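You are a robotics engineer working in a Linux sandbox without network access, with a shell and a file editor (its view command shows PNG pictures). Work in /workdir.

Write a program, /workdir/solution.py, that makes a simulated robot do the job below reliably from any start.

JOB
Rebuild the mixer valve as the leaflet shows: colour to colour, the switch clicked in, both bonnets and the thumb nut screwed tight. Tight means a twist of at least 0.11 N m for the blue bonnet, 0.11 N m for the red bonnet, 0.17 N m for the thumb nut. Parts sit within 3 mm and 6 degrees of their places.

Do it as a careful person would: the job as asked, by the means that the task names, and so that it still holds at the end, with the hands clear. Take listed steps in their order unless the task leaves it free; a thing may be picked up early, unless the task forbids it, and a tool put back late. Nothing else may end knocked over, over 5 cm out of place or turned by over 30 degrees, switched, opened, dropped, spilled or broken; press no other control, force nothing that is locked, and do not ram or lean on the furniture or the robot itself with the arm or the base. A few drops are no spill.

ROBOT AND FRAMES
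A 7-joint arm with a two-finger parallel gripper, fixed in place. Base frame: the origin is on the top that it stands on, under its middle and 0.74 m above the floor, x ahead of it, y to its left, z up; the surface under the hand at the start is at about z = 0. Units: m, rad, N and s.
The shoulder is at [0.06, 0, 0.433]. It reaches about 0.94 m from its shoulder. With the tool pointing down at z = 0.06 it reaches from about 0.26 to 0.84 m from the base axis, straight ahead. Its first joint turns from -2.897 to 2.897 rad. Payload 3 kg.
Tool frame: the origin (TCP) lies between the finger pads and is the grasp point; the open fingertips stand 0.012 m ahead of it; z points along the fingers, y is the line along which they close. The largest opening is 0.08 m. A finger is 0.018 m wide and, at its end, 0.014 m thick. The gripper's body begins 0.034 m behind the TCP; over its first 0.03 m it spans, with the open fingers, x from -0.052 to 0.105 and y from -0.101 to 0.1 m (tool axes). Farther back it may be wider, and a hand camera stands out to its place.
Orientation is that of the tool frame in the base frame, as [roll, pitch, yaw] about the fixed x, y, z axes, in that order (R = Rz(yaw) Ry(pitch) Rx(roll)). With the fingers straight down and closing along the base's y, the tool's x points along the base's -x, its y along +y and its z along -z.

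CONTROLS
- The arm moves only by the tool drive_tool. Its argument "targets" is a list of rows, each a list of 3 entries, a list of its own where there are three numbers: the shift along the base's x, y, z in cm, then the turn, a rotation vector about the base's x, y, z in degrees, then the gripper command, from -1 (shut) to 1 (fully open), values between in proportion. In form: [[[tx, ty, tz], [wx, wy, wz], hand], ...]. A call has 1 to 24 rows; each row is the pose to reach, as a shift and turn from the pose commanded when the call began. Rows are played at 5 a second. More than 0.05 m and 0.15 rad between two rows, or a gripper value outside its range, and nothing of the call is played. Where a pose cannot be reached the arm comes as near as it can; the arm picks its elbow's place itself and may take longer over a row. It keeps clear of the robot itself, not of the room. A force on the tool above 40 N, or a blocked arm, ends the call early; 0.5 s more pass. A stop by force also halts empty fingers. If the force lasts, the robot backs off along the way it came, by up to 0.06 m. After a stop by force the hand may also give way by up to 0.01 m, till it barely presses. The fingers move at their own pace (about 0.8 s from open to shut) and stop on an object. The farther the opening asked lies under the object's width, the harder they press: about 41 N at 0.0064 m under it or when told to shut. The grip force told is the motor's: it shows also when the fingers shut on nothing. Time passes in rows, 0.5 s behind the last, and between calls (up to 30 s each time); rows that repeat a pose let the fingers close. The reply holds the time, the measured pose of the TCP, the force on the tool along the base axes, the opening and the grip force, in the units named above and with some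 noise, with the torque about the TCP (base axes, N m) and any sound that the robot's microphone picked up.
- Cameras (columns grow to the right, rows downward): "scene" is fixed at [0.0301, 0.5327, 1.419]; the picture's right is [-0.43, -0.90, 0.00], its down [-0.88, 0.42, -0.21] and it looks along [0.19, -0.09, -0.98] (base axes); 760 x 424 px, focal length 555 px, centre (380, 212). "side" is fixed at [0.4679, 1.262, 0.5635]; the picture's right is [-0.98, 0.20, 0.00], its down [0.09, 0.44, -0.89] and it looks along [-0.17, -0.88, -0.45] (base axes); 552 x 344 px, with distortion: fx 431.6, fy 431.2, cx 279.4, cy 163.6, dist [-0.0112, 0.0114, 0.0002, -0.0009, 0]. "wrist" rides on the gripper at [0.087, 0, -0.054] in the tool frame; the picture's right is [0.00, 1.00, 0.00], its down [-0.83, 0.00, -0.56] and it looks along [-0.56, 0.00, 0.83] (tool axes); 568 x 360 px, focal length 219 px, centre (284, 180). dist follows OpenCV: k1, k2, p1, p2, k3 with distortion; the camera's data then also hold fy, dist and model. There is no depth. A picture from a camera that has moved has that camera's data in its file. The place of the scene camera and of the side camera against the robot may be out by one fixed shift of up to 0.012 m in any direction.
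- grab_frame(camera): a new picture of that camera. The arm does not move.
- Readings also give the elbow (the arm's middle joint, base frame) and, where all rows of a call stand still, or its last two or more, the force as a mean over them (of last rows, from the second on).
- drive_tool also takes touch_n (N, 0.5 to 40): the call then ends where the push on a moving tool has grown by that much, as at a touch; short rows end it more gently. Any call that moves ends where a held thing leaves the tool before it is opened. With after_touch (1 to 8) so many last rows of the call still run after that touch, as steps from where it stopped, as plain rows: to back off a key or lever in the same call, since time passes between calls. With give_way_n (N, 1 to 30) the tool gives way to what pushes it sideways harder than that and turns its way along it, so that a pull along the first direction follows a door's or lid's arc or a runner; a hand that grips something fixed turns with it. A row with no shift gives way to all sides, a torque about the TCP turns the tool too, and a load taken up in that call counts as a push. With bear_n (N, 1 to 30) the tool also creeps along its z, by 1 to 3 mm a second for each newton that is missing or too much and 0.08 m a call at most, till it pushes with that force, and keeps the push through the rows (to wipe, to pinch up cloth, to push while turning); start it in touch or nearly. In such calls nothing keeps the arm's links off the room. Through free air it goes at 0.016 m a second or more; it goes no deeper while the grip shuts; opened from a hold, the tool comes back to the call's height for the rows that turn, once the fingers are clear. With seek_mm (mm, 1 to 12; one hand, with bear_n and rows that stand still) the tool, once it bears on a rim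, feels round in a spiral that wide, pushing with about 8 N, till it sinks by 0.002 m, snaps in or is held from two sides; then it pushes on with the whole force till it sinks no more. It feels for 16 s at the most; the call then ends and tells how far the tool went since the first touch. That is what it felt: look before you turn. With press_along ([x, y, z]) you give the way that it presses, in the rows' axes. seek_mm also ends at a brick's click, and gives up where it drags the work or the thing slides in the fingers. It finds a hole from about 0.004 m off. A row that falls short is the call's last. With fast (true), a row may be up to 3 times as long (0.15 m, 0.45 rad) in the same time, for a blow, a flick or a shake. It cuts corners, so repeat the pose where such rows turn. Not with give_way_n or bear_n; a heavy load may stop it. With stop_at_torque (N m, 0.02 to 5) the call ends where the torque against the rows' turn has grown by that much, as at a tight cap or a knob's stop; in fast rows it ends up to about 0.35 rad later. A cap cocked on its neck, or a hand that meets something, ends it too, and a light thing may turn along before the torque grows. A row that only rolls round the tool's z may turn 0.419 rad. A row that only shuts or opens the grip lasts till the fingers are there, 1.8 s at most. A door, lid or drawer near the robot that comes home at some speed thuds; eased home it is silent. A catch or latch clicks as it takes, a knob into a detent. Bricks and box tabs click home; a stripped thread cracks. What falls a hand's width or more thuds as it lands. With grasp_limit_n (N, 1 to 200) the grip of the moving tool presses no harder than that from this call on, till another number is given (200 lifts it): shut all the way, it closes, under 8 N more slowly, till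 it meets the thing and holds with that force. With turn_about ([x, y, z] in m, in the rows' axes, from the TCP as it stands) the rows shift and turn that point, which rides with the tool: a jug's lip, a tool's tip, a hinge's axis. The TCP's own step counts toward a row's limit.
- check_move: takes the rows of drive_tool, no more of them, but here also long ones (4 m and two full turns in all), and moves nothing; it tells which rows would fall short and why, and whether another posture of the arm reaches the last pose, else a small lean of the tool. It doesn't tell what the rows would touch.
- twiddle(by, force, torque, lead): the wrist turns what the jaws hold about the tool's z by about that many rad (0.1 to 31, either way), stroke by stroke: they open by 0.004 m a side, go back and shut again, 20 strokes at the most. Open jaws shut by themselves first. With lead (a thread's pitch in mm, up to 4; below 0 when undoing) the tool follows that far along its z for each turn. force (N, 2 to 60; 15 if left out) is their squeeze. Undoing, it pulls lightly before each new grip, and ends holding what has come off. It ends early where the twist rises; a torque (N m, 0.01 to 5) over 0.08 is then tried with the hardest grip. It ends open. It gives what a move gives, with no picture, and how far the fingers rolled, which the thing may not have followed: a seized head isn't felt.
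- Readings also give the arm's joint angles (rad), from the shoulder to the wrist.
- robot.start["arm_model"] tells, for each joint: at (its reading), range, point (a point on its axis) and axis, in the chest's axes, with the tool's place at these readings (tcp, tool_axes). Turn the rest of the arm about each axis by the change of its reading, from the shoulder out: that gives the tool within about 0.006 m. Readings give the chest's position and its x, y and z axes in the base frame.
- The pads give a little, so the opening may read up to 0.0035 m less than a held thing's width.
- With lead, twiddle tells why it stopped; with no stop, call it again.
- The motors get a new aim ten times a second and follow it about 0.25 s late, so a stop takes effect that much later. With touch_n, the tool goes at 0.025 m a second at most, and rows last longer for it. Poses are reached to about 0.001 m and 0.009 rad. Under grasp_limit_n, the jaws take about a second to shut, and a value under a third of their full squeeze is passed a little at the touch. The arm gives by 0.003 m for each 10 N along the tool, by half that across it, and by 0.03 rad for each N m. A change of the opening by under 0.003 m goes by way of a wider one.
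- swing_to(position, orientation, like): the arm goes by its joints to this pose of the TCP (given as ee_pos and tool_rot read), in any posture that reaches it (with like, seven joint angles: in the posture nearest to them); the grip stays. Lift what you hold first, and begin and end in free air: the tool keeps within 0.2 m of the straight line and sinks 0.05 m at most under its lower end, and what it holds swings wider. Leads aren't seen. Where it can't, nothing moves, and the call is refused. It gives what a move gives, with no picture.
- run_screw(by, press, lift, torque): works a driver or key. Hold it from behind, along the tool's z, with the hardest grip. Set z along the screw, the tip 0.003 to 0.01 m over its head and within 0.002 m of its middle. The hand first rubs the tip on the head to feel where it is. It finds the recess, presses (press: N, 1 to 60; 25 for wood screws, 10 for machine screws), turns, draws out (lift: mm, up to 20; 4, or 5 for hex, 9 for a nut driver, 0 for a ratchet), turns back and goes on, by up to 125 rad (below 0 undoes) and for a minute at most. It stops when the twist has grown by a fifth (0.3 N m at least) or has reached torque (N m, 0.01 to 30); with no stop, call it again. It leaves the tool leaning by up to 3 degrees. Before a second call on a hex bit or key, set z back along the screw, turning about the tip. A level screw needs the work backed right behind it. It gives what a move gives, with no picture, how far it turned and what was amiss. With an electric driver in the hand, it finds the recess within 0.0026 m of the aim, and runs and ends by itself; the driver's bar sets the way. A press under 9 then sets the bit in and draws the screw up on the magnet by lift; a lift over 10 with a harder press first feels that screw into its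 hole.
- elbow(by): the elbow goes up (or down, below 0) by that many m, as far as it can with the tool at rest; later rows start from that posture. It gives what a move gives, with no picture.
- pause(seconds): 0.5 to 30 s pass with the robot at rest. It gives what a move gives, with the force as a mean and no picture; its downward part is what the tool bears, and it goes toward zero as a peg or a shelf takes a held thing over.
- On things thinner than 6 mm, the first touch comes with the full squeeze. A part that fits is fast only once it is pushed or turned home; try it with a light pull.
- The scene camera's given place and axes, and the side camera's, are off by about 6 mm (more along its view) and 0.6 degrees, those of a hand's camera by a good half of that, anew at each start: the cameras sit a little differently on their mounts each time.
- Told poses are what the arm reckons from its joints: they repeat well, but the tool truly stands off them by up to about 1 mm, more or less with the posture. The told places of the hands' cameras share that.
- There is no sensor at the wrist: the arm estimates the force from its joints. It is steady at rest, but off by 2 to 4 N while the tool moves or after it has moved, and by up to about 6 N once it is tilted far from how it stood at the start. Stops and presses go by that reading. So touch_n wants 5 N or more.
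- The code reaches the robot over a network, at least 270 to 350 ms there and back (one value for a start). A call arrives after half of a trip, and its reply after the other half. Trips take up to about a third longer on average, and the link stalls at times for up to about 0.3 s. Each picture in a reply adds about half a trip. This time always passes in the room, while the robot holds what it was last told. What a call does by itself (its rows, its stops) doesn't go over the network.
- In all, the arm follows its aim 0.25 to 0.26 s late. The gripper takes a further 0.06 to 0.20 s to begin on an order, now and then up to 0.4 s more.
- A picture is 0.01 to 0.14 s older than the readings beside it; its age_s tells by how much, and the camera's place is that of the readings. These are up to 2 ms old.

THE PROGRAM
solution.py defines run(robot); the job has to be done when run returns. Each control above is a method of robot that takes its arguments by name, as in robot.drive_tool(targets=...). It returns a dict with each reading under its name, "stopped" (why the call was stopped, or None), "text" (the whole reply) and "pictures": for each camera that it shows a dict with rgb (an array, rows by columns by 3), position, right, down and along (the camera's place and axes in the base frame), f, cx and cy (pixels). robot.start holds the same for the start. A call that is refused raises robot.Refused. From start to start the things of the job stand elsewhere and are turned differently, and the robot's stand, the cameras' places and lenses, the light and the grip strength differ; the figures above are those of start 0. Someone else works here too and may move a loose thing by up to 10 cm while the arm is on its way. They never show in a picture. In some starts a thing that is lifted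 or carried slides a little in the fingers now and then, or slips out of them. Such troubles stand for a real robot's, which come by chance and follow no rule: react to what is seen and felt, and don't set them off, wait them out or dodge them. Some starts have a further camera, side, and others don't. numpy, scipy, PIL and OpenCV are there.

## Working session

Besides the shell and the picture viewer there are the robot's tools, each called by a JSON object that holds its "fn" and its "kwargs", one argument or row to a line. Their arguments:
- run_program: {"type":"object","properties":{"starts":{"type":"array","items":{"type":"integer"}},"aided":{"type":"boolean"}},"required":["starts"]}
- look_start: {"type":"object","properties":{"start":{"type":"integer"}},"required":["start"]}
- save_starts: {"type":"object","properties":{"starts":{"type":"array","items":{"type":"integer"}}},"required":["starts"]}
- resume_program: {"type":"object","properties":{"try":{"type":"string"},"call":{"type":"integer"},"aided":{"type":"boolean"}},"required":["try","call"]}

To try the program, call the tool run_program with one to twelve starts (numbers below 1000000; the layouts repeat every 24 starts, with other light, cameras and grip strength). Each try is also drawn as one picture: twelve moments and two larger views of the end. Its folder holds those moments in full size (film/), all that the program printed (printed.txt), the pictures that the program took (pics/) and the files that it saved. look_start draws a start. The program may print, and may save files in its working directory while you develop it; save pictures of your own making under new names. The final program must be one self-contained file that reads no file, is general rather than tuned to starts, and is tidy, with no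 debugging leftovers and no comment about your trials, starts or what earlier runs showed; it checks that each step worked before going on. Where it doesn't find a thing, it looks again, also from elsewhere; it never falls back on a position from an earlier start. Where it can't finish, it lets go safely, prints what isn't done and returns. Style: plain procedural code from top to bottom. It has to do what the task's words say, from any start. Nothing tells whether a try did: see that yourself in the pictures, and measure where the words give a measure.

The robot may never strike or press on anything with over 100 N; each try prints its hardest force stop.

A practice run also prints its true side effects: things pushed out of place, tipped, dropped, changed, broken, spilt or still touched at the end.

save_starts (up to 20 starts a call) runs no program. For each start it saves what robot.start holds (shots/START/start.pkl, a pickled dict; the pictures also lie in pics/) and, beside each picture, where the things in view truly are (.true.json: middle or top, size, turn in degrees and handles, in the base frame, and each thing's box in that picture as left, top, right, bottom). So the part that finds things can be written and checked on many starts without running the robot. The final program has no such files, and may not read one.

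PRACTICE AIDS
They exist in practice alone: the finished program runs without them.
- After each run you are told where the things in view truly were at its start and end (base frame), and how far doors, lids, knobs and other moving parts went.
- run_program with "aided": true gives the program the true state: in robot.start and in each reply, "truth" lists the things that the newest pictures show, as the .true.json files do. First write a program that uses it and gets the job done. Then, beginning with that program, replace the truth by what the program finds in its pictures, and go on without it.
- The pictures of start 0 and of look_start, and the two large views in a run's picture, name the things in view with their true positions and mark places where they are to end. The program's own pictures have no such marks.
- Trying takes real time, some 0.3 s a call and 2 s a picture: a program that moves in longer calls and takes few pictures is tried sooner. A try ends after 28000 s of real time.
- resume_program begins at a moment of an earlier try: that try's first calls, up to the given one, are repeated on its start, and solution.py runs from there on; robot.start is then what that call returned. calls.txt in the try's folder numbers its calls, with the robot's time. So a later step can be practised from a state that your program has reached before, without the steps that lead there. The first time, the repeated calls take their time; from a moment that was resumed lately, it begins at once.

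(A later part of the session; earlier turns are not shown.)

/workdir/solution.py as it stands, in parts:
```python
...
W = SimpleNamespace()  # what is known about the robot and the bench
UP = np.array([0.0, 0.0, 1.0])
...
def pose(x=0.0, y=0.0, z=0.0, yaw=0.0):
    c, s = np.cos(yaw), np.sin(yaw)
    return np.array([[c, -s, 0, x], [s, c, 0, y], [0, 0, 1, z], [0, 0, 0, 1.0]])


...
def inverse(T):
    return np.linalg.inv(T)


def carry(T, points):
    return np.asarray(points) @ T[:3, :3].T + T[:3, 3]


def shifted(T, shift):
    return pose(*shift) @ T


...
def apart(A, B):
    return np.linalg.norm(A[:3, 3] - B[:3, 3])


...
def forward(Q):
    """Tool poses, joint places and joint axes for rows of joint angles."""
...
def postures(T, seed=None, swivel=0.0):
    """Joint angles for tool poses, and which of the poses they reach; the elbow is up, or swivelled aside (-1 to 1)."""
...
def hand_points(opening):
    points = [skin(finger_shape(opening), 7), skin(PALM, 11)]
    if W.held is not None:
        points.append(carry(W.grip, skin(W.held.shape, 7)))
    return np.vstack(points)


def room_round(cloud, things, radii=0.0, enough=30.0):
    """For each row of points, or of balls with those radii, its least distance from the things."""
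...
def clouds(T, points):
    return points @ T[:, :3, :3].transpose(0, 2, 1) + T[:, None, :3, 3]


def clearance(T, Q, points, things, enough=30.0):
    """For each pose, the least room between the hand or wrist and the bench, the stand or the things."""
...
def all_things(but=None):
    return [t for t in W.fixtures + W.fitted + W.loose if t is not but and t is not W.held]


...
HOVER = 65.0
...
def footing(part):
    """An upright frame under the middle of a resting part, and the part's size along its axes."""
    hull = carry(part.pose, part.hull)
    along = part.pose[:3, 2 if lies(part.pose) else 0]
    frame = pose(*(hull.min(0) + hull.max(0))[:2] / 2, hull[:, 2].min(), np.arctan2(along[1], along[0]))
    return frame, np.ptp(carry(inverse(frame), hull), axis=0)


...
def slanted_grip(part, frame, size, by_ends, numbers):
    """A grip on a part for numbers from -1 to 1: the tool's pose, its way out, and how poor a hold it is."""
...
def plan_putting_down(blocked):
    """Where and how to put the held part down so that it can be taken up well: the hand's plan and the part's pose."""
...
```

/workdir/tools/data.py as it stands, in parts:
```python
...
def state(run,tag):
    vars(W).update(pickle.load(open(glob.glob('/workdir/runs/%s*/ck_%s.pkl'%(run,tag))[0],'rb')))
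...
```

{"fn": "run_program", "kwargs": {
  "starts": [17,18,19,20,21,22,23,48],
  "aided": true
}}

```text
start 17: the program ran to its end; ended at 1211 s after 496 calls; force stops 0; side effects: none; picture: runs/026_start17/film.png
truly, at the start (base frame, m): ceramic sleeve middle [0.647, 0.136, 0.015], turned -172.0 degrees; white piston middle [0.736, 0.166, 0.009], turned -169.0 degrees; flow spring middle [0.697, 0.206, 0.009], turned -163.0 degrees; steel core middle [0.738, -0.007, 0.015], turned 165.0 degrees; brass tube middle [0.689, -0.021, 0.019], turned -148.0 degrees; blue coil middle [0.593, 0.01, 0.016], turned 153.0 degrees; ceramic sleeve middle [0.333, 0.125, 0.015], turned 146.0 degrees; white piston middle [0.263, 0.021, 0.009], turned 142.0 degrees; flow spring middle [0.225, 0.238, 0.009], turned -169.0 degrees; steel core middle [0.318, -0.07, 0.015], turned 152.0 degrees; brass tube middle [0.181, 0.031, 0.019], turned -143.0 degrees; red coil middle [0.318, -0.014, 0.016], turned -147.0 degrees; steel yoke middle [0.675, -0.097, 0.009], turned 152.0 degrees; cola tile middle [0.239, -0.117, 0.014], turned -162.0 degrees; blue bonnet middle [0.599, 0.091, 0.02], turned -173.0 degrees; red bonnet middle [0.377, 0.025, 0.02], turned -173.0 degrees
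truly, at the end (base frame, m): ceramic sleeve middle [0.483, 0.03, 0.105], turned -142.0 degrees; white piston middle [0.484, 0.03, 0.099], turned -110.0 degrees; flow spring middle [0.483, 0.03, 0.117], turned -136.0 degrees; steel core middle [0.481, -0.028, 0.105], turned 167.0 degrees; brass tube middle [0.481, -0.028, 0.117], turned -116.0 degrees; blue coil middle [0.52, -0.027, 0.114], turned -147.0 degrees; ceramic sleeve middle [0.517, 0.072, 0.105], turned 116.0 degrees; white piston middle [0.518, 0.073, 0.099], turned -179.0 degrees; flow spring middle [0.518, 0.072, 0.117], turned -169.0 degrees; steel core middle [0.52, -0.028, 0.105], turned 121.0 degrees; brass tube middle [0.52, -0.028, 0.117], turned -143.0 degrees; red coil middle [0.481, -0.028, 0.114], turned -148.0 degrees; steel yoke middle [0.5, -0.028, 0.126], turned -180.0 degrees; cola tile middle [0.499, 0.104, 0.104], turned 0.0 degrees; blue bonnet middle [0.517, 0.072, 0.113], turned -167.0 degrees; red bonnet middle [0.483, 0.03, 0.113], turned 163.0 degrees
done True

start 18: the program ran to its end; ended at 1263 s after 503 calls; force stops 0; side effects: none; picture: runs/026_start18/film.png
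truly, at the start (base frame, m): ceramic sleeve middle [0.395, 0.459, 0.015], turned -165.0 degrees; white piston middle [0.407, 0.53, 0.009], turned -127.0 degrees; flow spring middle [0.564, 0.65, 0.009], turned -142.0 degrees; steel core middle [0.468, 0.568, 0.015], turned -168.0 degrees; brass tube middle [0.589, 0.449, 0.019], turned -137.0 degrees; blue coil middle [0.603, 0.338, 0.016], turned -152.0 degrees; ceramic sleeve middle [0.343, 0.326, 0.015], turned -116.0 degrees; white piston middle [0.207, 0.269, 0.009], turned -173.0 degrees; flow spring middle [0.203, 0.197, 0.009], turned -115.0 degrees; steel core middle [0.29, 0.361, 0.015], turned -114.0 degrees; brass tube middle [0.251, 0.249, 0.019], turned -147.0 degrees; red coil middle [0.422, 0.235, 0.016], turned -158.0 degrees; steel yoke middle [0.669, 0.47, 0.009], turned -150.0 degrees; cola tile middle [0.356, 0.105, 0.014], turned -99.0 degrees; blue bonnet middle [0.499, 0.43, 0.02], turned -156.0 degrees; red bonnet middle [0.314, 0.259, 0.02], turned -117.0 degrees
truly, at the end (base frame, m): ceramic sleeve middle [0.421, 0.381, 0.105], turned 150.0 degrees; white piston middle [0.426, 0.327, 0.099], turned -112.0 degrees; flow spring middle [0.42, 0.381, 0.117], turned -71.0 degrees; steel core middle [0.494, 0.312, 0.105], turned 146.0 degrees; brass tube middle [0.493, 0.312, 0.117], turned -179.0 degrees; blue coil middle [0.493, 0.312, 0.114], turned -137.0 degrees; ceramic sleeve middle [0.426, 0.327, 0.105], turned -161.0 degrees; white piston middle [0.421, 0.381, 0.099], turned 147.0 degrees; flow spring middle [0.427, 0.328, 0.117], turned -40.0 degrees; steel core middle [0.466, 0.285, 0.105], turned -130.0 degrees; brass tube middle [0.466, 0.284, 0.117], turned -165.0 degrees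; red coil middle [0.466, 0.284, 0.114], turned 6.0 degrees; steel yoke middle [0.48, 0.298, 0.126], turned -135.0 degrees; cola tile middle [0.385, 0.393, 0.104], turned 44.0 degrees; blue bonnet middle [0.421, 0.381, 0.113], turned -138.0 degrees; red bonnet middle [0.426, 0.327, 0.113], turned -96.0 degrees
done True

start 19: the program ran to its end; ended at 120 s after 48 calls; force stops 0; side effects: none; picture: runs/026_start19/film.png
truly, at the start (base frame, m): ceramic sleeve middle [0.509, -0.373, 0.015], turned 109.0 degrees; white piston middle [0.551, -0.429, 0.009], turned 174.0 degrees; flow spring middle [0.587, -0.441, 0.009], turned 103.0 degrees; steel core middle [0.445, -0.464, 0.015], turned 133.0 degrees; brass tube middle [0.643, -0.434, 0.019], turned 131.0 degrees; blue coil middle [0.44, -0.37, 0.016], turned 137.0 degrees; ceramic sleeve middle [0.454, -0.151, 0.015], turned 119.0 degrees; white piston middle [0.161, -0.123, 0.009], turned 98.0 degrees; flow spring middle [0.324, -0.067, 0.009], turned 131.0 degrees; steel core middle [0.251, -0.294, 0.015], turned 102.0 degrees; brass tube middle [0.253, -0.083, 0.019], turned 159.0 degrees; red coil middle [0.182, -0.304, 0.016], turned 120.0 degrees; steel yoke middle [0.519, -0.525, 0.009], turned 139.0 degrees; cola tile middle [0.19, -0.098, 0.014], turned 148.0 degrees; blue bonnet middle [0.542, -0.302, 0.02], turned 141.0 degrees; red bonnet middle [0.358, -0.25, 0.02], turned 123.0 degrees
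truly, at the end (base frame, m): ceramic sleeve middle [0.509, -0.373, 0.015], turned 109.0 degrees; white piston middle [0.551, -0.429, 0.009], turned 174.0 degrees; flow spring middle [0.587, -0.441, 0.009], turned 103.0 degrees; steel core middle [0.445, -0.464, 0.015], turned 133.0 degrees; brass tube middle [0.643, -0.434, 0.019], turned 131.0 degrees; blue coil middle [0.44, -0.37, 0.016], turned 137.0 degrees; ceramic sleeve middle [0.454, -0.151, 0.015], turned 119.0 degrees; white piston middle [0.161, -0.123, 0.009], turned 98.0 degrees; flow spring middle [0.324, -0.067, 0.009], turned 131.0 degrees; steel core middle [0.251, -0.294, 0.015], turned 102.0 degrees; brass tube middle [0.253, -0.083, 0.019], turned 159.0 degrees; red coil middle [0.182, -0.304, 0.016], turned 120.0 degrees; steel yoke middle [0.519, -0.525, 0.009], turned 139.0 degrees; cola tile middle [0.19, -0.098, 0.014], turned 148.0 degrees; blue bonnet middle [0.542, -0.302, 0.02], turned 141.0 degrees; red bonnet middle [0.344, -0.242, 0.02], turned 123.0 degrees
Trouble: no clear way for the arm
Trouble: no clear way for the arm
Trouble: no clear way for the arm
Trouble: no clear way for the arm
Trouble: no clear way for the arm
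Trouble: no clear way for the arm
dead end one step went wrong again and again

start 20: the program ran to its end; ended at 789 s after 338 calls; force stops 0; side effects: none; picture: runs/026_start20/film.png
truly, at the start (base frame, m): ceramic sleeve middle [0.444, 0.117, 0.015], turned -6.0 degrees; white piston middle [0.316, -0.09, 0.009], turned -12.0 degrees; flow spring middle [0.199, -0.045, 0.009], turned 2.0 degrees; steel core middle [0.254, 0.108, 0.015], turned 32.0 degrees; brass tube middle [0.265, 0.227, 0.019], turned 31.0 degrees; blue coil middle [0.395, 0.21, 0.016], turned -11.0 degrees; ceramic sleeve middle [0.67, 0.043, 0.015], turned 9.0 degrees; white piston middle [0.761, 0.022, 0.009], turned 2.0 degrees; flow spring middle [0.716, -0.013, 0.009], turned 0.0 degrees; steel core middle [0.73, 0.059, 0.015], turned 12.0 degrees; brass tube middle [0.79, 0.221, 0.019], turned -22.0 degrees; red coil middle [0.607, 0.199, 0.016], turned -17.0 degrees; steel yoke middle [0.277, 0.055, 0.009], turned -7.0 degrees; cola tile middle [0.755, 0.1, 0.014], turned -11.0 degrees; blue bonnet middle [0.371, 0.124, 0.02], turned -8.0 degrees; red bonnet middle [0.583, 0.114, 0.02], turned 14.0 degrees
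truly, at the end (base frame, m): white piston middle [0.482, 0.078, 0.099], turned -13.0 degrees; flow spring middle [0.483, 0.078, 0.117], turned -15.0 degrees; steel core middle [0.289, 0.112, 0.015], turned 32.0 degrees; brass tube middle [0.265, 0.227, 0.019], turned 31.0 degrees; blue coil middle [0.395, 0.21, 0.016], turned -11.0 degrees; ceramic sleeve middle [0.482, 0.078, 0.105], turned -21.0 degrees; white piston middle [0.517, 0.12, 0.099], turned 63.0 degrees; flow spring middle [0.516, 0.121, 0.117], turned -32.0 degrees; steel core middle [0.519, 0.178, 0.105], turned 102.0 degrees; brass tube middle [0.79, 0.221, 0.019], turned -22.0 degrees; red coil middle [0.607, 0.199, 0.016], turned -17.0 degrees; steel yoke middle [0.277, 0.055, 0.009], turned -7.0 degrees; cola tile middle [0.755, 0.1, 0.014], turned -11.0 degrees; blue bonnet middle [0.483, 0.078, 0.113], turned -5.0 degrees; red bonnet middle [0.517, 0.12, 0.113], turned 49.0 degrees; thumb nut middle [0.181, 0.192, 0.007], turned -22.0 degrees
Trouble: the sleeve is no longer where it was
Trouble: the spring slipped out of the fingers
Trouble: no clear way for the arm
Trouble: no clear way for the arm
Trouble: no clear way for the arm
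Trouble: no clear way for the arm
Trouble: no clear way for the arm
Trouble: no clear way for the arm
dead end one step went wrong again and again

start 21: the program ran to its end; ended at 158 s after 62 calls; force stops 0; side effects: none; picture: runs/026_start21/film.png
truly, at the start (base frame, m): ceramic sleeve middle [0.256, -0.536, 0.015], turned 126.0 degrees; white piston middle [0.284, -0.629, 0.009], turned 79.0 degrees; flow spring middle [0.183, -0.733, 0.009], turned 60.0 degrees; steel core middle [0.224, -0.643, 0.015], turned 56.0 degrees; brass tube middle [0.325, -0.624, 0.019], turned 61.0 degrees; blue coil middle [0.097, -0.501, 0.016], turned 54.0 degrees; ceramic sleeve middle [0.353, -0.354, 0.015], turned 119.0 degrees; white piston middle [0.276, -0.279, 0.009], turned 124.0 degrees; flow spring middle [0.234, -0.103, 0.009], turned 80.0 degrees; steel core middle [0.263, -0.144, 0.015], turned 63.0 degrees; brass tube middle [0.146, -0.23, 0.019], turned 114.0 degrees; red coil middle [0.23, -0.328, 0.016], turned 62.0 degrees; steel yoke middle [0.138, -0.65, 0.009], turned 83.0 degrees; cola tile middle [0.202, -0.183, 0.014], turned 105.0 degrees; blue bonnet middle [0.161, -0.522, 0.02], turned 61.0 degrees; red bonnet middle [0.13, -0.284, 0.02], turned 78.0 degrees
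truly, at the end (base frame, m): ceramic sleeve middle [0.256, -0.536, 0.015], turned 126.0 degrees; white piston middle [0.284, -0.629, 0.009], turned 79.0 degrees; flow spring middle [0.183, -0.733, 0.009], turned 60.0 degrees; steel core middle [0.224, -0.643, 0.015], turned 56.0 degrees; brass tube middle [0.325, -0.624, 0.019], turned 61.0 degrees; blue coil middle [0.097, -0.501, 0.016], turned 54.0 degrees; ceramic sleeve middle [0.353, -0.354, 0.015], turned 119.0 degrees; white piston middle [0.276, -0.279, 0.009], turned 124.0 degrees; flow spring middle [0.234, -0.103, 0.009], turned 80.0 degrees; steel core middle [0.263, -0.144, 0.015], turned 63.0 degrees; brass tube middle [0.146, -0.23, 0.019], turned 114.0 degrees; red coil middle [0.347, -0.281, 0.016], turned 40.0 degrees; steel yoke middle [0.138, -0.65, 0.009], turned 83.0 degrees; cola tile middle [0.202, -0.183, 0.014], turned 105.0 degrees; blue bonnet middle [0.161, -0.522, 0.02], turned 61.0 degrees; red bonnet middle [0.13, -0.284, 0.02], turned 78.0 degrees
Trouble: no clear way for the arm
Trouble: no clear way for the arm
Trouble: no clear way for the arm
Trouble: no clear way for the arm
Trouble: no clear way for the arm
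Trouble: no clear way for the arm
dead end one step went wrong again and again

start 22: the program ran to its end; ended at 1251 s after 524 calls; force stops 0; side effects: none; picture: runs/026_start22/film.png
truly, at the start (base frame, m): ceramic sleeve middle [0.648, 0.182, 0.015], turned -160.0 degrees; white piston middle [0.761, 0.177, 0.009], turned 151.0 degrees; flow spring middle [0.706, 0.174, 0.009], turned 149.0 degrees; steel core middle [0.753, 0.047, 0.015], turned 163.0 degrees; brass tube middle [0.832, 0.018, 0.019], turned -158.0 degrees; blue coil middle [0.56, 0.089, 0.016], turned -165.0 degrees; ceramic sleeve middle [0.438, 0.08, 0.015], turned 171.0 degrees; white piston middle [0.374, 0.162, 0.009], turned 152.0 degrees; flow spring middle [0.315, 0.233, 0.009], turned -157.0 degrees; steel core middle [0.248, 0.126, 0.015], turned 176.0 degrees; brass tube middle [0.167, 0.046, 0.019], turned -174.0 degrees; red coil middle [0.468, -0.074, 0.016], turned 172.0 degrees; steel yoke middle [0.656, -0.122, 0.009], turned 178.0 degrees; cola tile middle [0.244, -0.081, 0.014], turned -176.0 degrees; blue bonnet middle [0.636, -0.018, 0.02], turned 158.0 degrees; red bonnet middle [0.362, 0.074, 0.02], turned 151.0 degrees
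truly, at the end (base frame, m): ceramic sleeve middle [0.517, 0.072, 0.105], turned -130.0 degrees; white piston middle [0.517, 0.073, 0.099], turned 92.0 degrees; flow spring middle [0.517, 0.072, 0.117], turned -179.0 degrees; steel core middle [0.481, -0.028, 0.105], turned -172.0 degrees; brass tube middle [0.481, -0.028, 0.117], turned -127.0 degrees; blue coil middle [0.52, -0.028, 0.114], turned 135.0 degrees; ceramic sleeve middle [0.483, 0.03, 0.105], turned 75.0 degrees; white piston middle [0.483, 0.03, 0.099], turned 124.0 degrees; flow spring middle [0.482, 0.031, 0.117], turned -157.0 degrees; steel core middle [0.52, -0.028, 0.105], turned 89.0 degrees; brass tube middle [0.519, -0.028, 0.117], turned 158.0 degrees; red coil middle [0.481, -0.028, 0.114], turned -130.0 degrees; steel yoke middle [0.5, -0.028, 0.126], turned -180.0 degrees; cola tile middle [0.499, 0.105, 0.104], turned -180.0 degrees; blue bonnet middle [0.517, 0.072, 0.113], turned 165.0 degrees; red bonnet middle [0.483, 0.03, 0.113], turned 121.0 degrees
done True

start 23: the program ran to its end; ended at 1281 s after 513 calls; force stops 0; side effects: none; picture: runs/026_start23/film.png
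truly, at the start (base frame, m): ceramic sleeve middle [0.332, 0.519, 0.015], turned -170.0 degrees; white piston middle [0.377, 0.569, 0.009], turned -136.0 degrees; flow spring middle [0.447, 0.651, 0.009], turned -161.0 degrees; steel core middle [0.373, 0.63, 0.015], turned -111.0 degrees; brass tube middle [0.524, 0.566, 0.019], turned -149.0 degrees; blue coil middle [0.458, 0.455, 0.016], turned -138.0 degrees; ceramic sleeve middle [0.163, 0.312, 0.015], turned -125.0 degrees; white piston middle [0.194, 0.331, 0.009], turned -113.0 degrees; flow spring middle [0.074, 0.303, 0.009], turned -168.0 degrees; steel core middle [0.281, 0.221, 0.015], turned -142.0 degrees; brass tube middle [0.079, 0.228, 0.019], turned -130.0 degrees; red coil middle [0.262, 0.321, 0.016], turned -142.0 degrees; steel yoke middle [0.534, 0.498, 0.009], turned -162.0 degrees; cola tile middle [0.195, 0.068, 0.014], turned -101.0 degrees; blue bonnet middle [0.359, 0.444, 0.02], turned -132.0 degrees; red bonnet middle [0.222, 0.229, 0.02], turned -152.0 degrees
truly, at the end (base frame, m): ceramic sleeve middle [0.32, 0.363, 0.105], turned -155.0 degrees; white piston middle [0.314, 0.417, 0.099], turned 175.0 degrees; flow spring middle [0.314, 0.417, 0.117], turned -86.0 degrees; steel core middle [0.387, 0.347, 0.105], turned -96.0 degrees; brass tube middle [0.359, 0.32, 0.117], turned -131.0 degrees; blue coil middle [0.387, 0.347, 0.114], turned -124.0 degrees; ceramic sleeve middle [0.314, 0.417, 0.105], turned -135.0 degrees; white piston middle [0.32, 0.363, 0.099], turned -125.0 degrees; flow spring middle [0.32, 0.364, 0.117], turned 118.0 degrees; brass tube middle [0.387, 0.347, 0.117], turned -84.0 degrees; red coil middle [0.359, 0.32, 0.114], turned -126.0 degrees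; steel yoke middle [0.373, 0.334, 0.126], turned -135.0 degrees; cola tile middle [0.28, 0.428, 0.104], turned -136.0 degrees; blue bonnet middle [0.315, 0.416, 0.113], turned 161.0 degrees; red bonnet middle [0.32, 0.363, 0.113], turned 168.0 degrees; thumb nut middle [0.373, 0.334, 0.142], turned 172.0 degrees
done True

start 48: the program ran to its end; ended at 1004 s after 397 calls; force stops 0; side effects: none; picture: runs/026_start48/film.png
truly, at the start (base frame, m): ceramic sleeve middle [0.301, 0.427, 0.015], turned -117.0 degrees; white piston middle [0.533, 0.554, 0.009], turned -100.0 degrees; flow spring middle [0.543, 0.612, 0.009], turned -104.0 degrees; steel core middle [0.519, 0.367, 0.015], turned -145.0 degrees; brass tube middle [0.625, 0.456, 0.019], turned -106.0 degrees; blue coil middle [0.519, 0.29, 0.016], turned -161.0 degrees; ceramic sleeve middle [0.238, 0.389, 0.015], turned -104.0 degrees; white piston middle [0.165, 0.292, 0.009], turned -166.0 degrees; flow spring middle [0.059, 0.28, 0.009], turned -160.0 degrees; steel core middle [0.193, 0.382, 0.015], turned -135.0 degrees; brass tube middle [0.153, 0.21, 0.019], turned -132.0 degrees; red coil middle [0.478, 0.203, 0.016], turned -158.0 degrees; steel yoke middle [0.629, 0.377, 0.009], turned -145.0 degrees; cola tile middle [0.284, 0.05, 0.014], turned -133.0 degrees; blue bonnet middle [0.434, 0.453, 0.02], turned -151.0 degrees; red bonnet middle [0.298, 0.201, 0.02], turned -102.0 degrees
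truly, at the end (base frame, m): ceramic sleeve middle [0.351, 0.381, 0.105], turned -103.0 degrees; white piston middle [0.35, 0.382, 0.099], turned -21.0 degrees; flow spring middle [0.35, 0.381, 0.117], turned -146.0 degrees; steel core middle [0.395, 0.284, 0.105], turned -161.0 degrees; brass tube middle [0.395, 0.285, 0.117], turned -91.0 degrees; blue coil middle [0.519, 0.29, 0.016], turned -161.0 degrees; ceramic sleeve middle [0.356, 0.328, 0.105], turned -90.0 degrees; white piston middle [0.356, 0.328, 0.099], turned -153.0 degrees; flow spring middle [0.356, 0.328, 0.117], turned 123.0 degrees; steel core middle [0.422, 0.312, 0.105], turned -150.0 degrees; brass tube middle [0.318, 0.311, 0.019], turned -122.0 degrees; red coil middle [0.558, 0.426, 0.016], turned -136.0 degrees; steel yoke middle [0.629, 0.377, 0.009], turned -145.0 degrees; cola tile middle [0.284, 0.05, 0.014], turned -133.0 degrees; blue bonnet middle [0.35, 0.381, 0.113], turned -132.0 degrees; red bonnet middle [0.356, 0.327, 0.113], turned -109.0 degrees
Trouble: the tube slipped out of the fingers
Trouble: the tube can't be reached
Trouble: the tube can't be reached
Trouble: the tube can't be reached
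Trouble: the tube can't be reached
Trouble: the tube can't be reached
dead end one step went wrong again and again
```

```bash
cd /workdir; f(){ sed -E 's/array\(//g; s/ +/ /g' | cut -c1-210; }; for s in 19 21; do echo == $s; sed -n '3,16p' runs/026_start$s/dev.txt | f; done; echo == 20; grep -B12 -m1 "no clear way" runs/026_start20/dev.txt | f; echo; grep -A3 "slip at\|no longer" runs/026_start20/dev.txt | f; echo == 48; grep -B3 -A6 "slip at" runs/026_start48/dev.txt | f
```

```text
== 19
[30 48] clear red bonnet
[33 85] there red bonnet [ 0.65 0.68 -0.01] match 0.64 doubt 1.7
[36 90] between [ 0.09 0.59 -0.22] z -0.18 match 0.66
[37 92] shut 26.4 44.0 [ 0.2 -1.4 0.2]
[38 92] in hand [0. 0. 0.] match 0.00 foot [-12.81 0. 37.03] axis [32.86 -0. ]
[38 92] carry None
[39 95] carried [-246.64 131.14 23.56] [-1.61 0.07 1. 0.93 -1.78 -0.16 -0.6 ]
[39 95] TROUBLE no clear way for the arm
[39 95] carry None
[40 98] carried [246.83 133.01 23.36] [ 0.3 0.34 0.28 -0.08 -2.05 0.47 -3.09]
[40 98] TROUBLE no clear way for the arm
[40 98] carry None
[41 100] carried [246.93 133.01 23.36] [ 0.3 0.34 0.28 -0.08 -2.05 0.47 -3.09]
[41 100] TROUBLE no clear way for the arm
== 21
[30 53] clear red coil
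[33 88] there red coil [-0.39 0.66 -0.02] match 0.67 doubt 16.5
[36 93] between [ 0.06 -0.44 0.13] z -0.96 match 0.62
[37 95] shut 29.3 33.3 [ 1.1 0.1 -0.8]
[38 95] in hand [-0.21 0. 0.04] match 0.66 foot [-13.54 0. 26.67] axis [56.28 0. ]
[38 95] carry [90. 90. 90. 84. 84. 84. 84. 84. 84. 84. 84. 83. 83. 83. 82. 81. 68.]
[39 101] carried [-0.42 -0.19 0.23] [ 1.04 0.45 -0.76 0.02 1.4 -0.23 -0.96]
[41 105] down False [ 0.19 -0.03 -0.98] [1.8 0.6 0.7]
[43 108] == STEP 0 switch
[43 108] restage switch [(7.0, 1.1, [-1.62, 0.37, 0.1 , 2.96, -0.06, 0.12, -2.79]), [ 0.02, 0.3 , -0.95]), [0., 0., 1.]))]
[47 122] there switch [ 0.03 0.07 -0.02] match 0.61 doubt 12.8
[50 127] between [-0.3 -0.09 0.3 ] z -0.69 match 0.55
[51 129] shut 29.6 33.1 [-0.7 -0.6 0.9]
[52 129] in hand [ 0.43 -0.66 0.02] match 0.32 foot [ 7.06 -0.67 20.69] axis [-30.14 0.09]
== 20
[315 748] lower core True [ 0.93 -0.05 -0.41] [ 0.9 -0.4 0.4]
[318 751] valve [-0.19 0.01 0.06 0.01] match 0.55
[318 751] seat core [ 0.02 -0.06 -0.75 0.51 0.49 -0. ] match 0.69
[319 753] truth [([19.2, 0.3, 14.6]), 0)]
[319 753] == STEP 10 core
[319 753] restage core [(11.5, 8.9, [ 0.38, 0.42, 0.03, 2.72, 0.28, 0.56, -3.12]), [-0.53, -0.06, -0.85]), [0., 0., 1.]))]
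[323 760] there core [-1.44 -0.79 -0. ] match 0.53 doubt 24.7
[326 764] between [ 0.53 -0.63 -0.76] z 0.16 match 0.49
[327 766] shut 11.1 24.9 [ 0.9 1.1 -0.3]
[328 766] in hand [-0.47 0.24 -0.03] match 0.54 foot [13.23 0.24 22.49] axis [-53.06 -0. ]
[328 766] carry None
[329 769] carried [ 201.39 -261.19 17.64] [ 0.13 -0.4 -0.72 0.04 0.69 0.51 -1.55]
[329 769] TROUBLE no clear way for the arm

[85 183] TROUBLE the sleeve is no longer where it was
[100 210] found [('sleeve', [661.04, -49.27, -0.02]), [0., 0., 1.]), 0.6)] knocked [] missing [] [(0.6, 'sleeve', [661., -49., -0.]), [0., 0., 1.])), (0.6, 'sleeve', [661., -49., -0.]), [0., 0., 1.])), (95.8, '
[103 218] there sleeve [-0.16 0.22 -0.01] match 0.67 doubt 4.2
[106 223] between [ 0.39 -0.51 -0.13] z -0.06 match 0.57
--
[191 380] slip at [ 95.47 -233.19 -40.83] after 6.6 s
[191 380] TROUBLE the spring slipped out of the fingers
[204 404] found [('spring', [506.87, -64.8 , -0.07]), [0., 0., 1.]), 0.7)] knocked [] missing [] [(0.7, 'spring', [507., -65., -0.]), [0., 0., 1.])), (77.3, 'spring', [507., 75., 6.]), [0.93, 0.37, 0. ])), (77.
[207 412] there spring [ 0.8 -0.06 -0. ] match 0.50 doubt 8.7
== 48
[366 846] in hand [-0.6 0.12 -0.01] match 0.20 foot [-22.15 0.12 20.69] axis [77.38 0. ]
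[366 846] carry [ 81. 81. 81. 81. 81. 101. 101. 101. 111. 111. 111. 68.]
[367 851] ! None stopped in row 15: the held thing left the tool; the command
[367 851] slip at [ 171.6 -147.16 -19.23] after 4.8 s
[367 851] TROUBLE the tube slipped out of the fingers
[382 874] found [('tube', [318.91, 309.86, -1.28]), [0., 0., 1.]), 7.7)] knocked [] missing [] [(7.7, 'tube', [319., 310., -1.]), [0., 0., 1.])), (16.5, 'tube', [315., 310., 37.]), [ 0., 0., -1.])), (65.0, 'tub
[382 874] TROUBLE the tube can't be reached
[385 904] TROUBLE the tube can't be reached
[388 931] TROUBLE the tube can't be reached
[391 956] TROUBLE the tube can't be reached
```

```bash
cd /workdir; python3 tools/stats.py 026; for s in 17 18 20 22 23 48; do echo "== $s" $(grep -h "twist \|twiddle the" runs/026_start$s/dev.txt | sed -E 's/^\[[0-9 ]*\] +//; s/twist //; s/twiddle the twist at.*turned ([0-9.]*).*/|T\1/; s/True at/+/; s/False at/-/; s/ grip / g/; s/ +/ /g' | tr '\n' ';'); done
```

```text
switch n=6 seeks 0 touch 2.0..3.0 | seat z -0.9..1.7 tilt 5.6 xy 0.4 match [0.51 0.59] | hand [0.03 0.25 0.63] [0.37 0.47]
sleeve n=12 seeks 1 touch -1.5..10.7 | seat z -2.8..-0.4 tilt 7.0 xy 0.6 match [0.63 0.68] | hand [0.06 0.24 0.59] [0.56 0.66]
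piston n=12 seeks 0 touch -1.9..0.8 | seat z -1.9..0.4 tilt 0.9 xy 0.2 match [0.44 0.8 ] | hand [0.03 0.29 0.59] [0.43 0.57]
spring n=12 seeks 2 touch -0.9..8.1 | seat z -1.3..0.8 tilt 4.3 xy 0.5 match [0.61 0.7 ] | hand [0.02 0.27 0.71] [0.48 0.66]
bonnet n=12 seeks 2 touch -2.4..11.8 | seat z -2.7..1.7 tilt 5.4 xy 1.1 match [0.41 0.6 ] | hand [0.11 0.42 1.03] [0.39 0.48]
core   n=11 seeks 2 touch -1.1..6.8 | seat z -2.6..0.6 tilt 5.0 xy 0.4 match [0.6 0.7] | hand [0.01 0.23 0.42] [0.5  0.63]
tube   n=9 seeks 0 touch -1.1..0.5 | seat z -3.6..-0.5 tilt 7.9 xy 1.3 match [0.52 0.62] | hand [0.02 0.26 0.22] [0.46 0.51]
coil   n=8 seeks 0 touch -1.1..-0.4 | seat z -1.4..-0.8 tilt 2.8 xy 0.7 match [0.64 0.74] | hand [0.09 0.1  0.12] [0.52 0.58]
yoke   n=4 seeks 0 touch -0.9..-0.3 | seat z -1.2..-0.5 tilt 1.9 xy 0.5 match [0.66 0.7 ] | hand [0.15 0.05 0.1 ] [0.67 0.79]
nut    n=4 seeks 0 touch -2.0..-1.1 | seat z -1.1..-0.7 tilt 3.3 xy 0.6 match [0.78 0.79] | hand [0.06 0.24 0.42] [0.61 0.66]
tile   n=4 seeks 3 touch -0.7..7.5 | seat z -0.9..-0.3 tilt 3.2 xy 0.5 match [0.77 0.88] | hand [0.08 0.27 0.63] [0.62 0.74]
== 17 ! None the at the wrist rose to the torque asked for;twiddle the at [0.61 0.24] down 5.82 turned 18.7 q7 -0.34;0.25 + 0.20 g43.3;0.19 + 0.08 g42.9;0.15 + 0.01 g43.1;! None the at the wrist rose to the torque asked for;twiddle the at [0.81 0.47] down 5.35 turned 18.5 q7 -0.30;0.25 + 0.11 g43.1;0.19 + 0.04 g43.3;0.15 + 0.03 g43.0;0.31 + 0.17 g42.7;0.25 + 0.24 g43.3;0.21 + 0.02 g43.4;
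== 18 ! None the at the wrist rose to the torque asked for;twiddle the at [0.24 0.41] down 4.85 turned 18.7 q7 -0.39;0.25 + 0.29 g26.2;0.19 + 0.03 g26.2;0.15 + 0.01 g26.0;! None the at the wrist rose to the torque asked for;twiddle the at [0.51 0.38] down 4.33 turned 18.7 q7 -0.42;0.25 + 0.05 g26.1;0.19 + 0.08 g26.6;0.15 + 0.03 g25.9;! None the at the wrist rose to the torque asked for;twiddle the at [ 0.59 -0.26] down 6.99 turned 37.8 q7 1.07;0.31 + 0.17 g26.1;0.25 + 0.18 g26.2;0.21 + 0.18 g26.3;
== 20 ! None the at the wrist rose to the torque asked for;twiddle the at [-0.17 -0.04] down 5.81 turned 18.7 q7 -0.35;0.25 + 0.40 g25.4;0.19 + 0.02 g25.6;0.15 + 0.02 g25.3;! None the at the wrist rose to the torque asked for;twiddle the at [-0.7 -0.03] down 5.79 turned 18.7 q7 -0.36;0.25 + 0.16 g25.6;0.19 - 0.60 g25.0;0.15 + 0.05 g25.0;
== 22 ! None the at the wrist rose to the torque asked for;twiddle the at [0.25 0.55] down 6.62 turned 18.5 q7 -0.25;0.25 + 0.39 g25.6;0.19 + 0.35 g25.4;0.15 + 0.02 g25.0;! None the at the wrist rose to the torque asked for;twiddle the at [ 0.05 -0.01] down 5.51 turned 18.7 q7 -0.34;0.25 + 0.16 g25.2;0.19 + 0.05 g25.7;0.15 + 0.15 g24.7;! None the at the wrist rose to the torque asked for;twiddle the at [-0.58 0.26] down 7.51 turned 39.2 q7 0.01;0.31 - 0.59 g24.8;0.25 + 0.28 g25.0;0.21 + 0.15 g24.7;
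== 23 ! None the at the wrist rose to the torque asked for;twiddle the at [-0.22 0.45] down 6.52 turned 17.9 q7 1.23;0.25 + 0.10 g24.1;0.19 + 0.04 g24.0;0.15 + 0.02 g24.0;! None the at the wrist rose to the torque asked for;twiddle the at [-1. -0.2] down 5.82 turned 18.9 q7 -0.34;0.25 - 0.60 g24.6;0.19 + 0.29 g24.3;0.15 + 0.07 g23.6;! None the at the wrist rose to the torque asked for;twiddle the at [-0.28 -1.47] down 7.11 turned 39.4 q7 -0.74;0.31 + 0.32 g24.1;0.25 - 0.59 g24.0;0.21 + 0.45 g24.2;
== 48 ! None the at the wrist rose to the torque asked for;twiddle the at [1.06 0.68] down 5.44 turned 18.7 q7 -0.27;0.25 + 0.27 g26.7;0.19 + 0.08 g27.1;0.15 + 0.04 g26.7;! None the at the wrist rose to the torque asked for;twiddle the at [0.47 0.19] down 6.76 turned 18.7 q7 -0.07;0.25 + 0.18 g27.1;0.19 + 0.06 g26.4;0.15 + 0.10 g26.3;
```

```bash
cd /workdir; cat > tmp/t31.py <<'E'
import sys; sys.path.insert(0,'/workdir/tools')
from data import *
import solution
solution.dev=lambda *a:None
for run in ('026_start19','026_start20','026_start21'):
    state(run,'x'); inv=inverse(W.valve.pose)
    print(run,W.held.name,'tool',W.tool[:3,3],carry(inv,W.tool[:3,3]),W.tool[:3,2],W.tool[:3,0],W.joints)
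    pts=hand_points(W.width); things=all_things()
    T=forward(W.joints[None])[0]; print(' fk err',(T[0]-W.tool)[:3,3],'room',clearance(T,W.joints[None],pts,things),[(t.name,round(float(room_round(clouds(T,pts),[t])[0]),1)) for t in W.stand+things if room_round(clouds(T,pts),[t])[0]<25])
    plan,P=plan_putting_down(None); goal=shifted(plan.pose,plan.way*HOVER*0.6); print(' goal',goal[:3,3],plan.joints,plan.room,'room at goal joints',clearance(forward(plan.joints[None])[0],plan.joints[None],pts,things))
    for up in (20,40,60,90,120):
        S_=shifted(W.tool,UP*up); q,ok=postures([S_],W.joints); print('  up',up,ok,clearance([S_],q,pts,things),q[0])
    Q=np.linspace(W.joints,plan.joints,12); T=forward(Q)[0]; print('  line',clearance(T,Q,pts,things),T[:,2,3]); Q2,ok=postures(T,Q); print(ok)
E
python3 tmp/t31.py
```

```text
026_start19 red bonnet tool [ 342.32 -240.34  101.41] [  87.1  -101.21   11.48] [ 0.28 -0.18 -0.94] [ 0.7  -0.63  0.33] [-2.12  0.9   0.95  2.63 -2.24  0.56 -1.64]
 fk err [ 0.62 -0.82  0.26] room [30.] []
 goal [  95.48 -373.34   78.04] [-2.42  0.56  0.67  2.71 -0.19  0.09  1.45] 4.0 room at goal joints [22.22]
  up 20 [False] [30.] [-2.16  0.83  1.01  2.66 -2.18  0.52 -1.65]
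  up 40 [False] [30.] [-2.2   0.76  1.06  2.69 -2.11  0.48 -1.68]
  up 60 [False] [30.] [-2.24  0.68  1.13  2.71 -2.02  0.43 -1.71]
  up 90 [False] [30.] [-2.33  0.55  1.25  2.75 -1.87  0.33 -1.78]
  up 120 [False] [30.] [-2.5   0.37  1.44  2.8  -1.64  0.19 -1.93]
  line [30.   30.   30.   30.   18.67 14.   -6.12 15.12  7.62 -5.94 -7.47 22.22] [101.67  99.08  98.4   98.93 100.06 101.3  102.32 102.96 103.23 103.3  103.42 103.96]
[ True  True  True  True  True  True  True  True  True  True  True  True]
026_start20 core tool [287.4  111.12  82.06] [-212.26  -67.1    -8.31] [-0.53 -0.06 -0.85] [ 0.84  0.09 -0.53] [ 0.36  0.42  0.04  2.72  0.26  0.56 -3.11]
 fk err [0.4  0.56 0.09] room [30.] []
 goal [ 86.11 372.21  64.72] [ 0.23  0.82  0.76  2.69 -0.42  0.05 -1.56] 3.9999999999999964 room at goal joints [16.1]
  up 20 [ True] [30.] [ 0.36  0.34  0.03  2.75  0.25  0.61 -3.1 ]
  up 40 [ True] [30.] [ 0.37  0.26  0.02  2.77  0.24  0.66 -3.09]
  up 60 [ True] [30.] [ 0.38  0.18  0.01  2.79  0.22  0.72 -3.07]
  up 90 [ True] [30.] [ 0.38  0.07  0.    2.81  0.2   0.82 -3.05]
  up 120 [ True] [30.] [ 0.38 -0.04 -0.01  2.82  0.18  0.92 -3.02]
  line [30.   30.   30.   23.81 16.26  9.14 -5.45 -7.15 -6.78 -7.35 10.47 16.1 ] [82.15 72.51 63.85 56.47 50.75 47.07 45.86 47.54 52.52 61.14 73.72 90.48]
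[ True  True  True  True  True  True  True  True  True  True  True  True]
026_start21 switch tool [  85.05 -222.62   83.13] [177.01  36.93  -6.85] [ 0.02  0.3  -0.95] [-0.23 -0.93 -0.29] [-1.67  0.37  0.11  2.96 -0.15  0.12 -2.74]
 fk err [-0.03 -0.89 -0.11] room [16.17] [('leaflet', 16.2)]
 goal [ 347.55 -507.11   60.74] [-1.06  0.82  0.    1.76  0.01  0.88 -3.12] 3.9999999999999964 room at goal joints [30.]
  up 20 [False] [21.8] [-1.74  0.27  0.19  2.98 -0.13  0.19 -2.76]
  up 40 [False] [27.09] [-1.81  0.16  0.29  2.98 -0.04  0.28 -2.81]
  up 60 [False] [30.] [-1.83  0.04  0.36  2.98  0.1   0.37 -2.9 ]
  up 90 [False] [30.] [-1.81 -0.14  0.39  2.98  0.23  0.52 -2.98]
  up 120 [False] [30.] [-1.8  -0.31  0.4   2.98  0.29  0.68 -3.02]
  line [ 16.17  -2.82  -2.93  -3.69 -13.48 -14.99 -14.79  -8.9    9.26  30.    30.    30.  ] [83.03 76.56 71.5  67.86 65.61 64.73 65.21 67.01 70.1  74.44 79.98 86.67]
[ True  True  True  True  True  True  True  True  True  True  True  True]
```

```bash
cd /workdir; cat > tmp/t32.py <<'E'
import sys; sys.path.insert(0,'/workdir/tools')
from data import *
import solution
solution.dev=lambda *a:None
state('026_start48','x'); inv=inverse(W.valve.pose)
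p=min((q for q in W.loose if q.name=='tube'),key=lambda q:apart(q.pose,W.valve.pose)); print([(q.name,carry(inv,q.pose[:3,3]).round()) for q in W.loose],'shoulder',carry(inv,W.shoulder))
frame,size=footing(p); pts=hand_points(27); things=all_things(but=p)
rng=np.random.default_rng(0); rows=rng.uniform(-1,1,(20000,9)); 
G=[slanted_grip(p,frame,size,False,r) for r in rows]; T=np.array([g[0] for g in G])
room=np.concatenate([np.minimum(room_round(clouds(t,pts),things),clouds(t,pts)[...,2].min(1)+4) for t in np.split(T,20)]); k=np.argsort(-room)[:12]
print((room>1.5).sum())
for i in k:
    best=[]
    for sw in (0,-.3,.3,-.7,.7):
        Q,ok=postures(T[i][None],swivel=sw); best.append((bool(ok[0]),round(float(clearance(T[i][None],Q,pts,things)[0]),1)))
    print(round(room[i],1),rows[i,:7].round(1),(inv@T[i])[:3,2],best,Q[0])
E
python3 tmp/t32.py
```

```text
[('tile', array([263.,  87., -90.])), ('blue coil', array([-72.,  84., -91.])), ('yoke', array([-212.,  100.,  -90.])), ('nut', array([-376., -121.,  -91.])), ('red coil', array([-195.,   15.,  -90.])), ('tube', array([ 55., -72., -91.]))] shoulder [457.36 -36.32 343.  ]
352
14.4 [ 0.2  0.9 -1.   0.9 -0.   0.5  0.9] [-0.74  0.28 -0.6 ] [(False, -73.3), (False, -77.7), (False, -68.7), (False, -77.2), (False, -61.4)] [ 2.38  1.6  -0.69  2.65  0.25 -0.52 -1.58]
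13.8 [ 0.3  0.9 -0.9 -0.3 -0.2  0.7  0.2] [-0.81 -0.1  -0.58] [(False, -38.3), (False, -41.3), (False, -37.8), (False, -41.4), (False, -52.1)] [ 1.26  1.01 -0.24  2.94  0.05 -0.52 -2.98]
12.5 [ 0.2  1.  -0.7  0.3 -0.2  0.8  0.2] [-0.82  0.09 -0.56] [(False, -62.2), (False, -67.1), (False, -55.7), (False, -59.7), (False, -59.6)] [ 2.42  1.67 -0.64  2.68  0.32 -0.52 -1.51]
12.3 [ 0.2  1.  -0.   0.1  0.6  0.9  0.5] [-0.82 -0.16 -0.55] [(False, -41.9), (False, -41.9), (False, -41.8), (False, -41.9), (False, -41.1)] [ 0.33  1.05  0.19  2.9  -0.3  -0.52 -3.59]
12.1 [ 0.1  1.  -0.9  0.2  1.   0.9  0.5] [-0.76  0.31 -0.56] [(False, -77.6), (False, -73.3), (False, -71.5), (False, -68.2), (False, -62.9)] [ 2.44  1.65 -0.68  2.63  0.3  -0.52 -1.49]
11.8 [ 0.2  1.  -0.9 -0.3  0.1  0.7 -0.5] [-0.78  0.25 -0.57] [(False, -59.6), (False, -68.8), (False, -55.3), (False, -72.0), (False, -57.3)] [ 2.45  1.67 -0.69  2.64  0.26 -0.52 -1.47]
11.6 [0.1 0.9 0.8 0.8 0.6 0.9 0.8] [-0.79  0.12 -0.6 ] [(False, -60.7), (False, -62.4), (False, -58.1), (False, -56.3), (False, -44.7)] [ 2.36  1.66 -0.66  2.71  0.27 -0.52 -1.44]
11.2 [ 0.1  1.  -0.7 -0.3 -0.2  0.3  0.6] [-0.79  0.23 -0.58] [(False, -59.5), (False, -70.3), (False, -56.7), (False, -76.2), (False, -58.6)] [ 2.46  1.67 -0.68  2.65  0.25 -0.52 -1.38]
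11.2 [ 0.2  0.9  0.7  0.1 -0.5  0.8  0.7] [-0.8  -0.06 -0.6 ] [(False, -34.0), (False, -33.8), (False, -38.3), (False, -41.4), (False, -49.1)] [ 1.58  1.11 -0.38  2.9   0.16 -0.52 -2.48]
11.1 [ 0.1  1.  -0.4 -0.6  0.3  0.4  0.5] [-0.77  0.29 -0.57] [(False, -72.7), (False, -76.7), (False, -66.3), (False, -70.8), (False, -57.6)] [ 2.45  1.67 -0.68  2.64  0.27 -0.52 -1.37]
11.1 [ 0.2  1.  -0.6 -0.8 -1.   0.3  0.7] [-0.82 -0.   -0.58] [(False, -51.2), (False, -55.7), (False, -55.7), (False, -36.5), (False, -46.6)] [ 2.14  1.5  -0.55  2.8   0.33 -0.52 -1.9 ]
10.9 [ 0.3  1.   0.3 -0.1  0.6  0.9  0.7] [-0.79 -0.21 -0.58] [(False, -25.9), (False, -26.0), (False, -25.7), (False, -26.1), (False, -25.5)] [ 0.32  1.06  0.19  2.86 -0.34 -0.52 -3.59]
```

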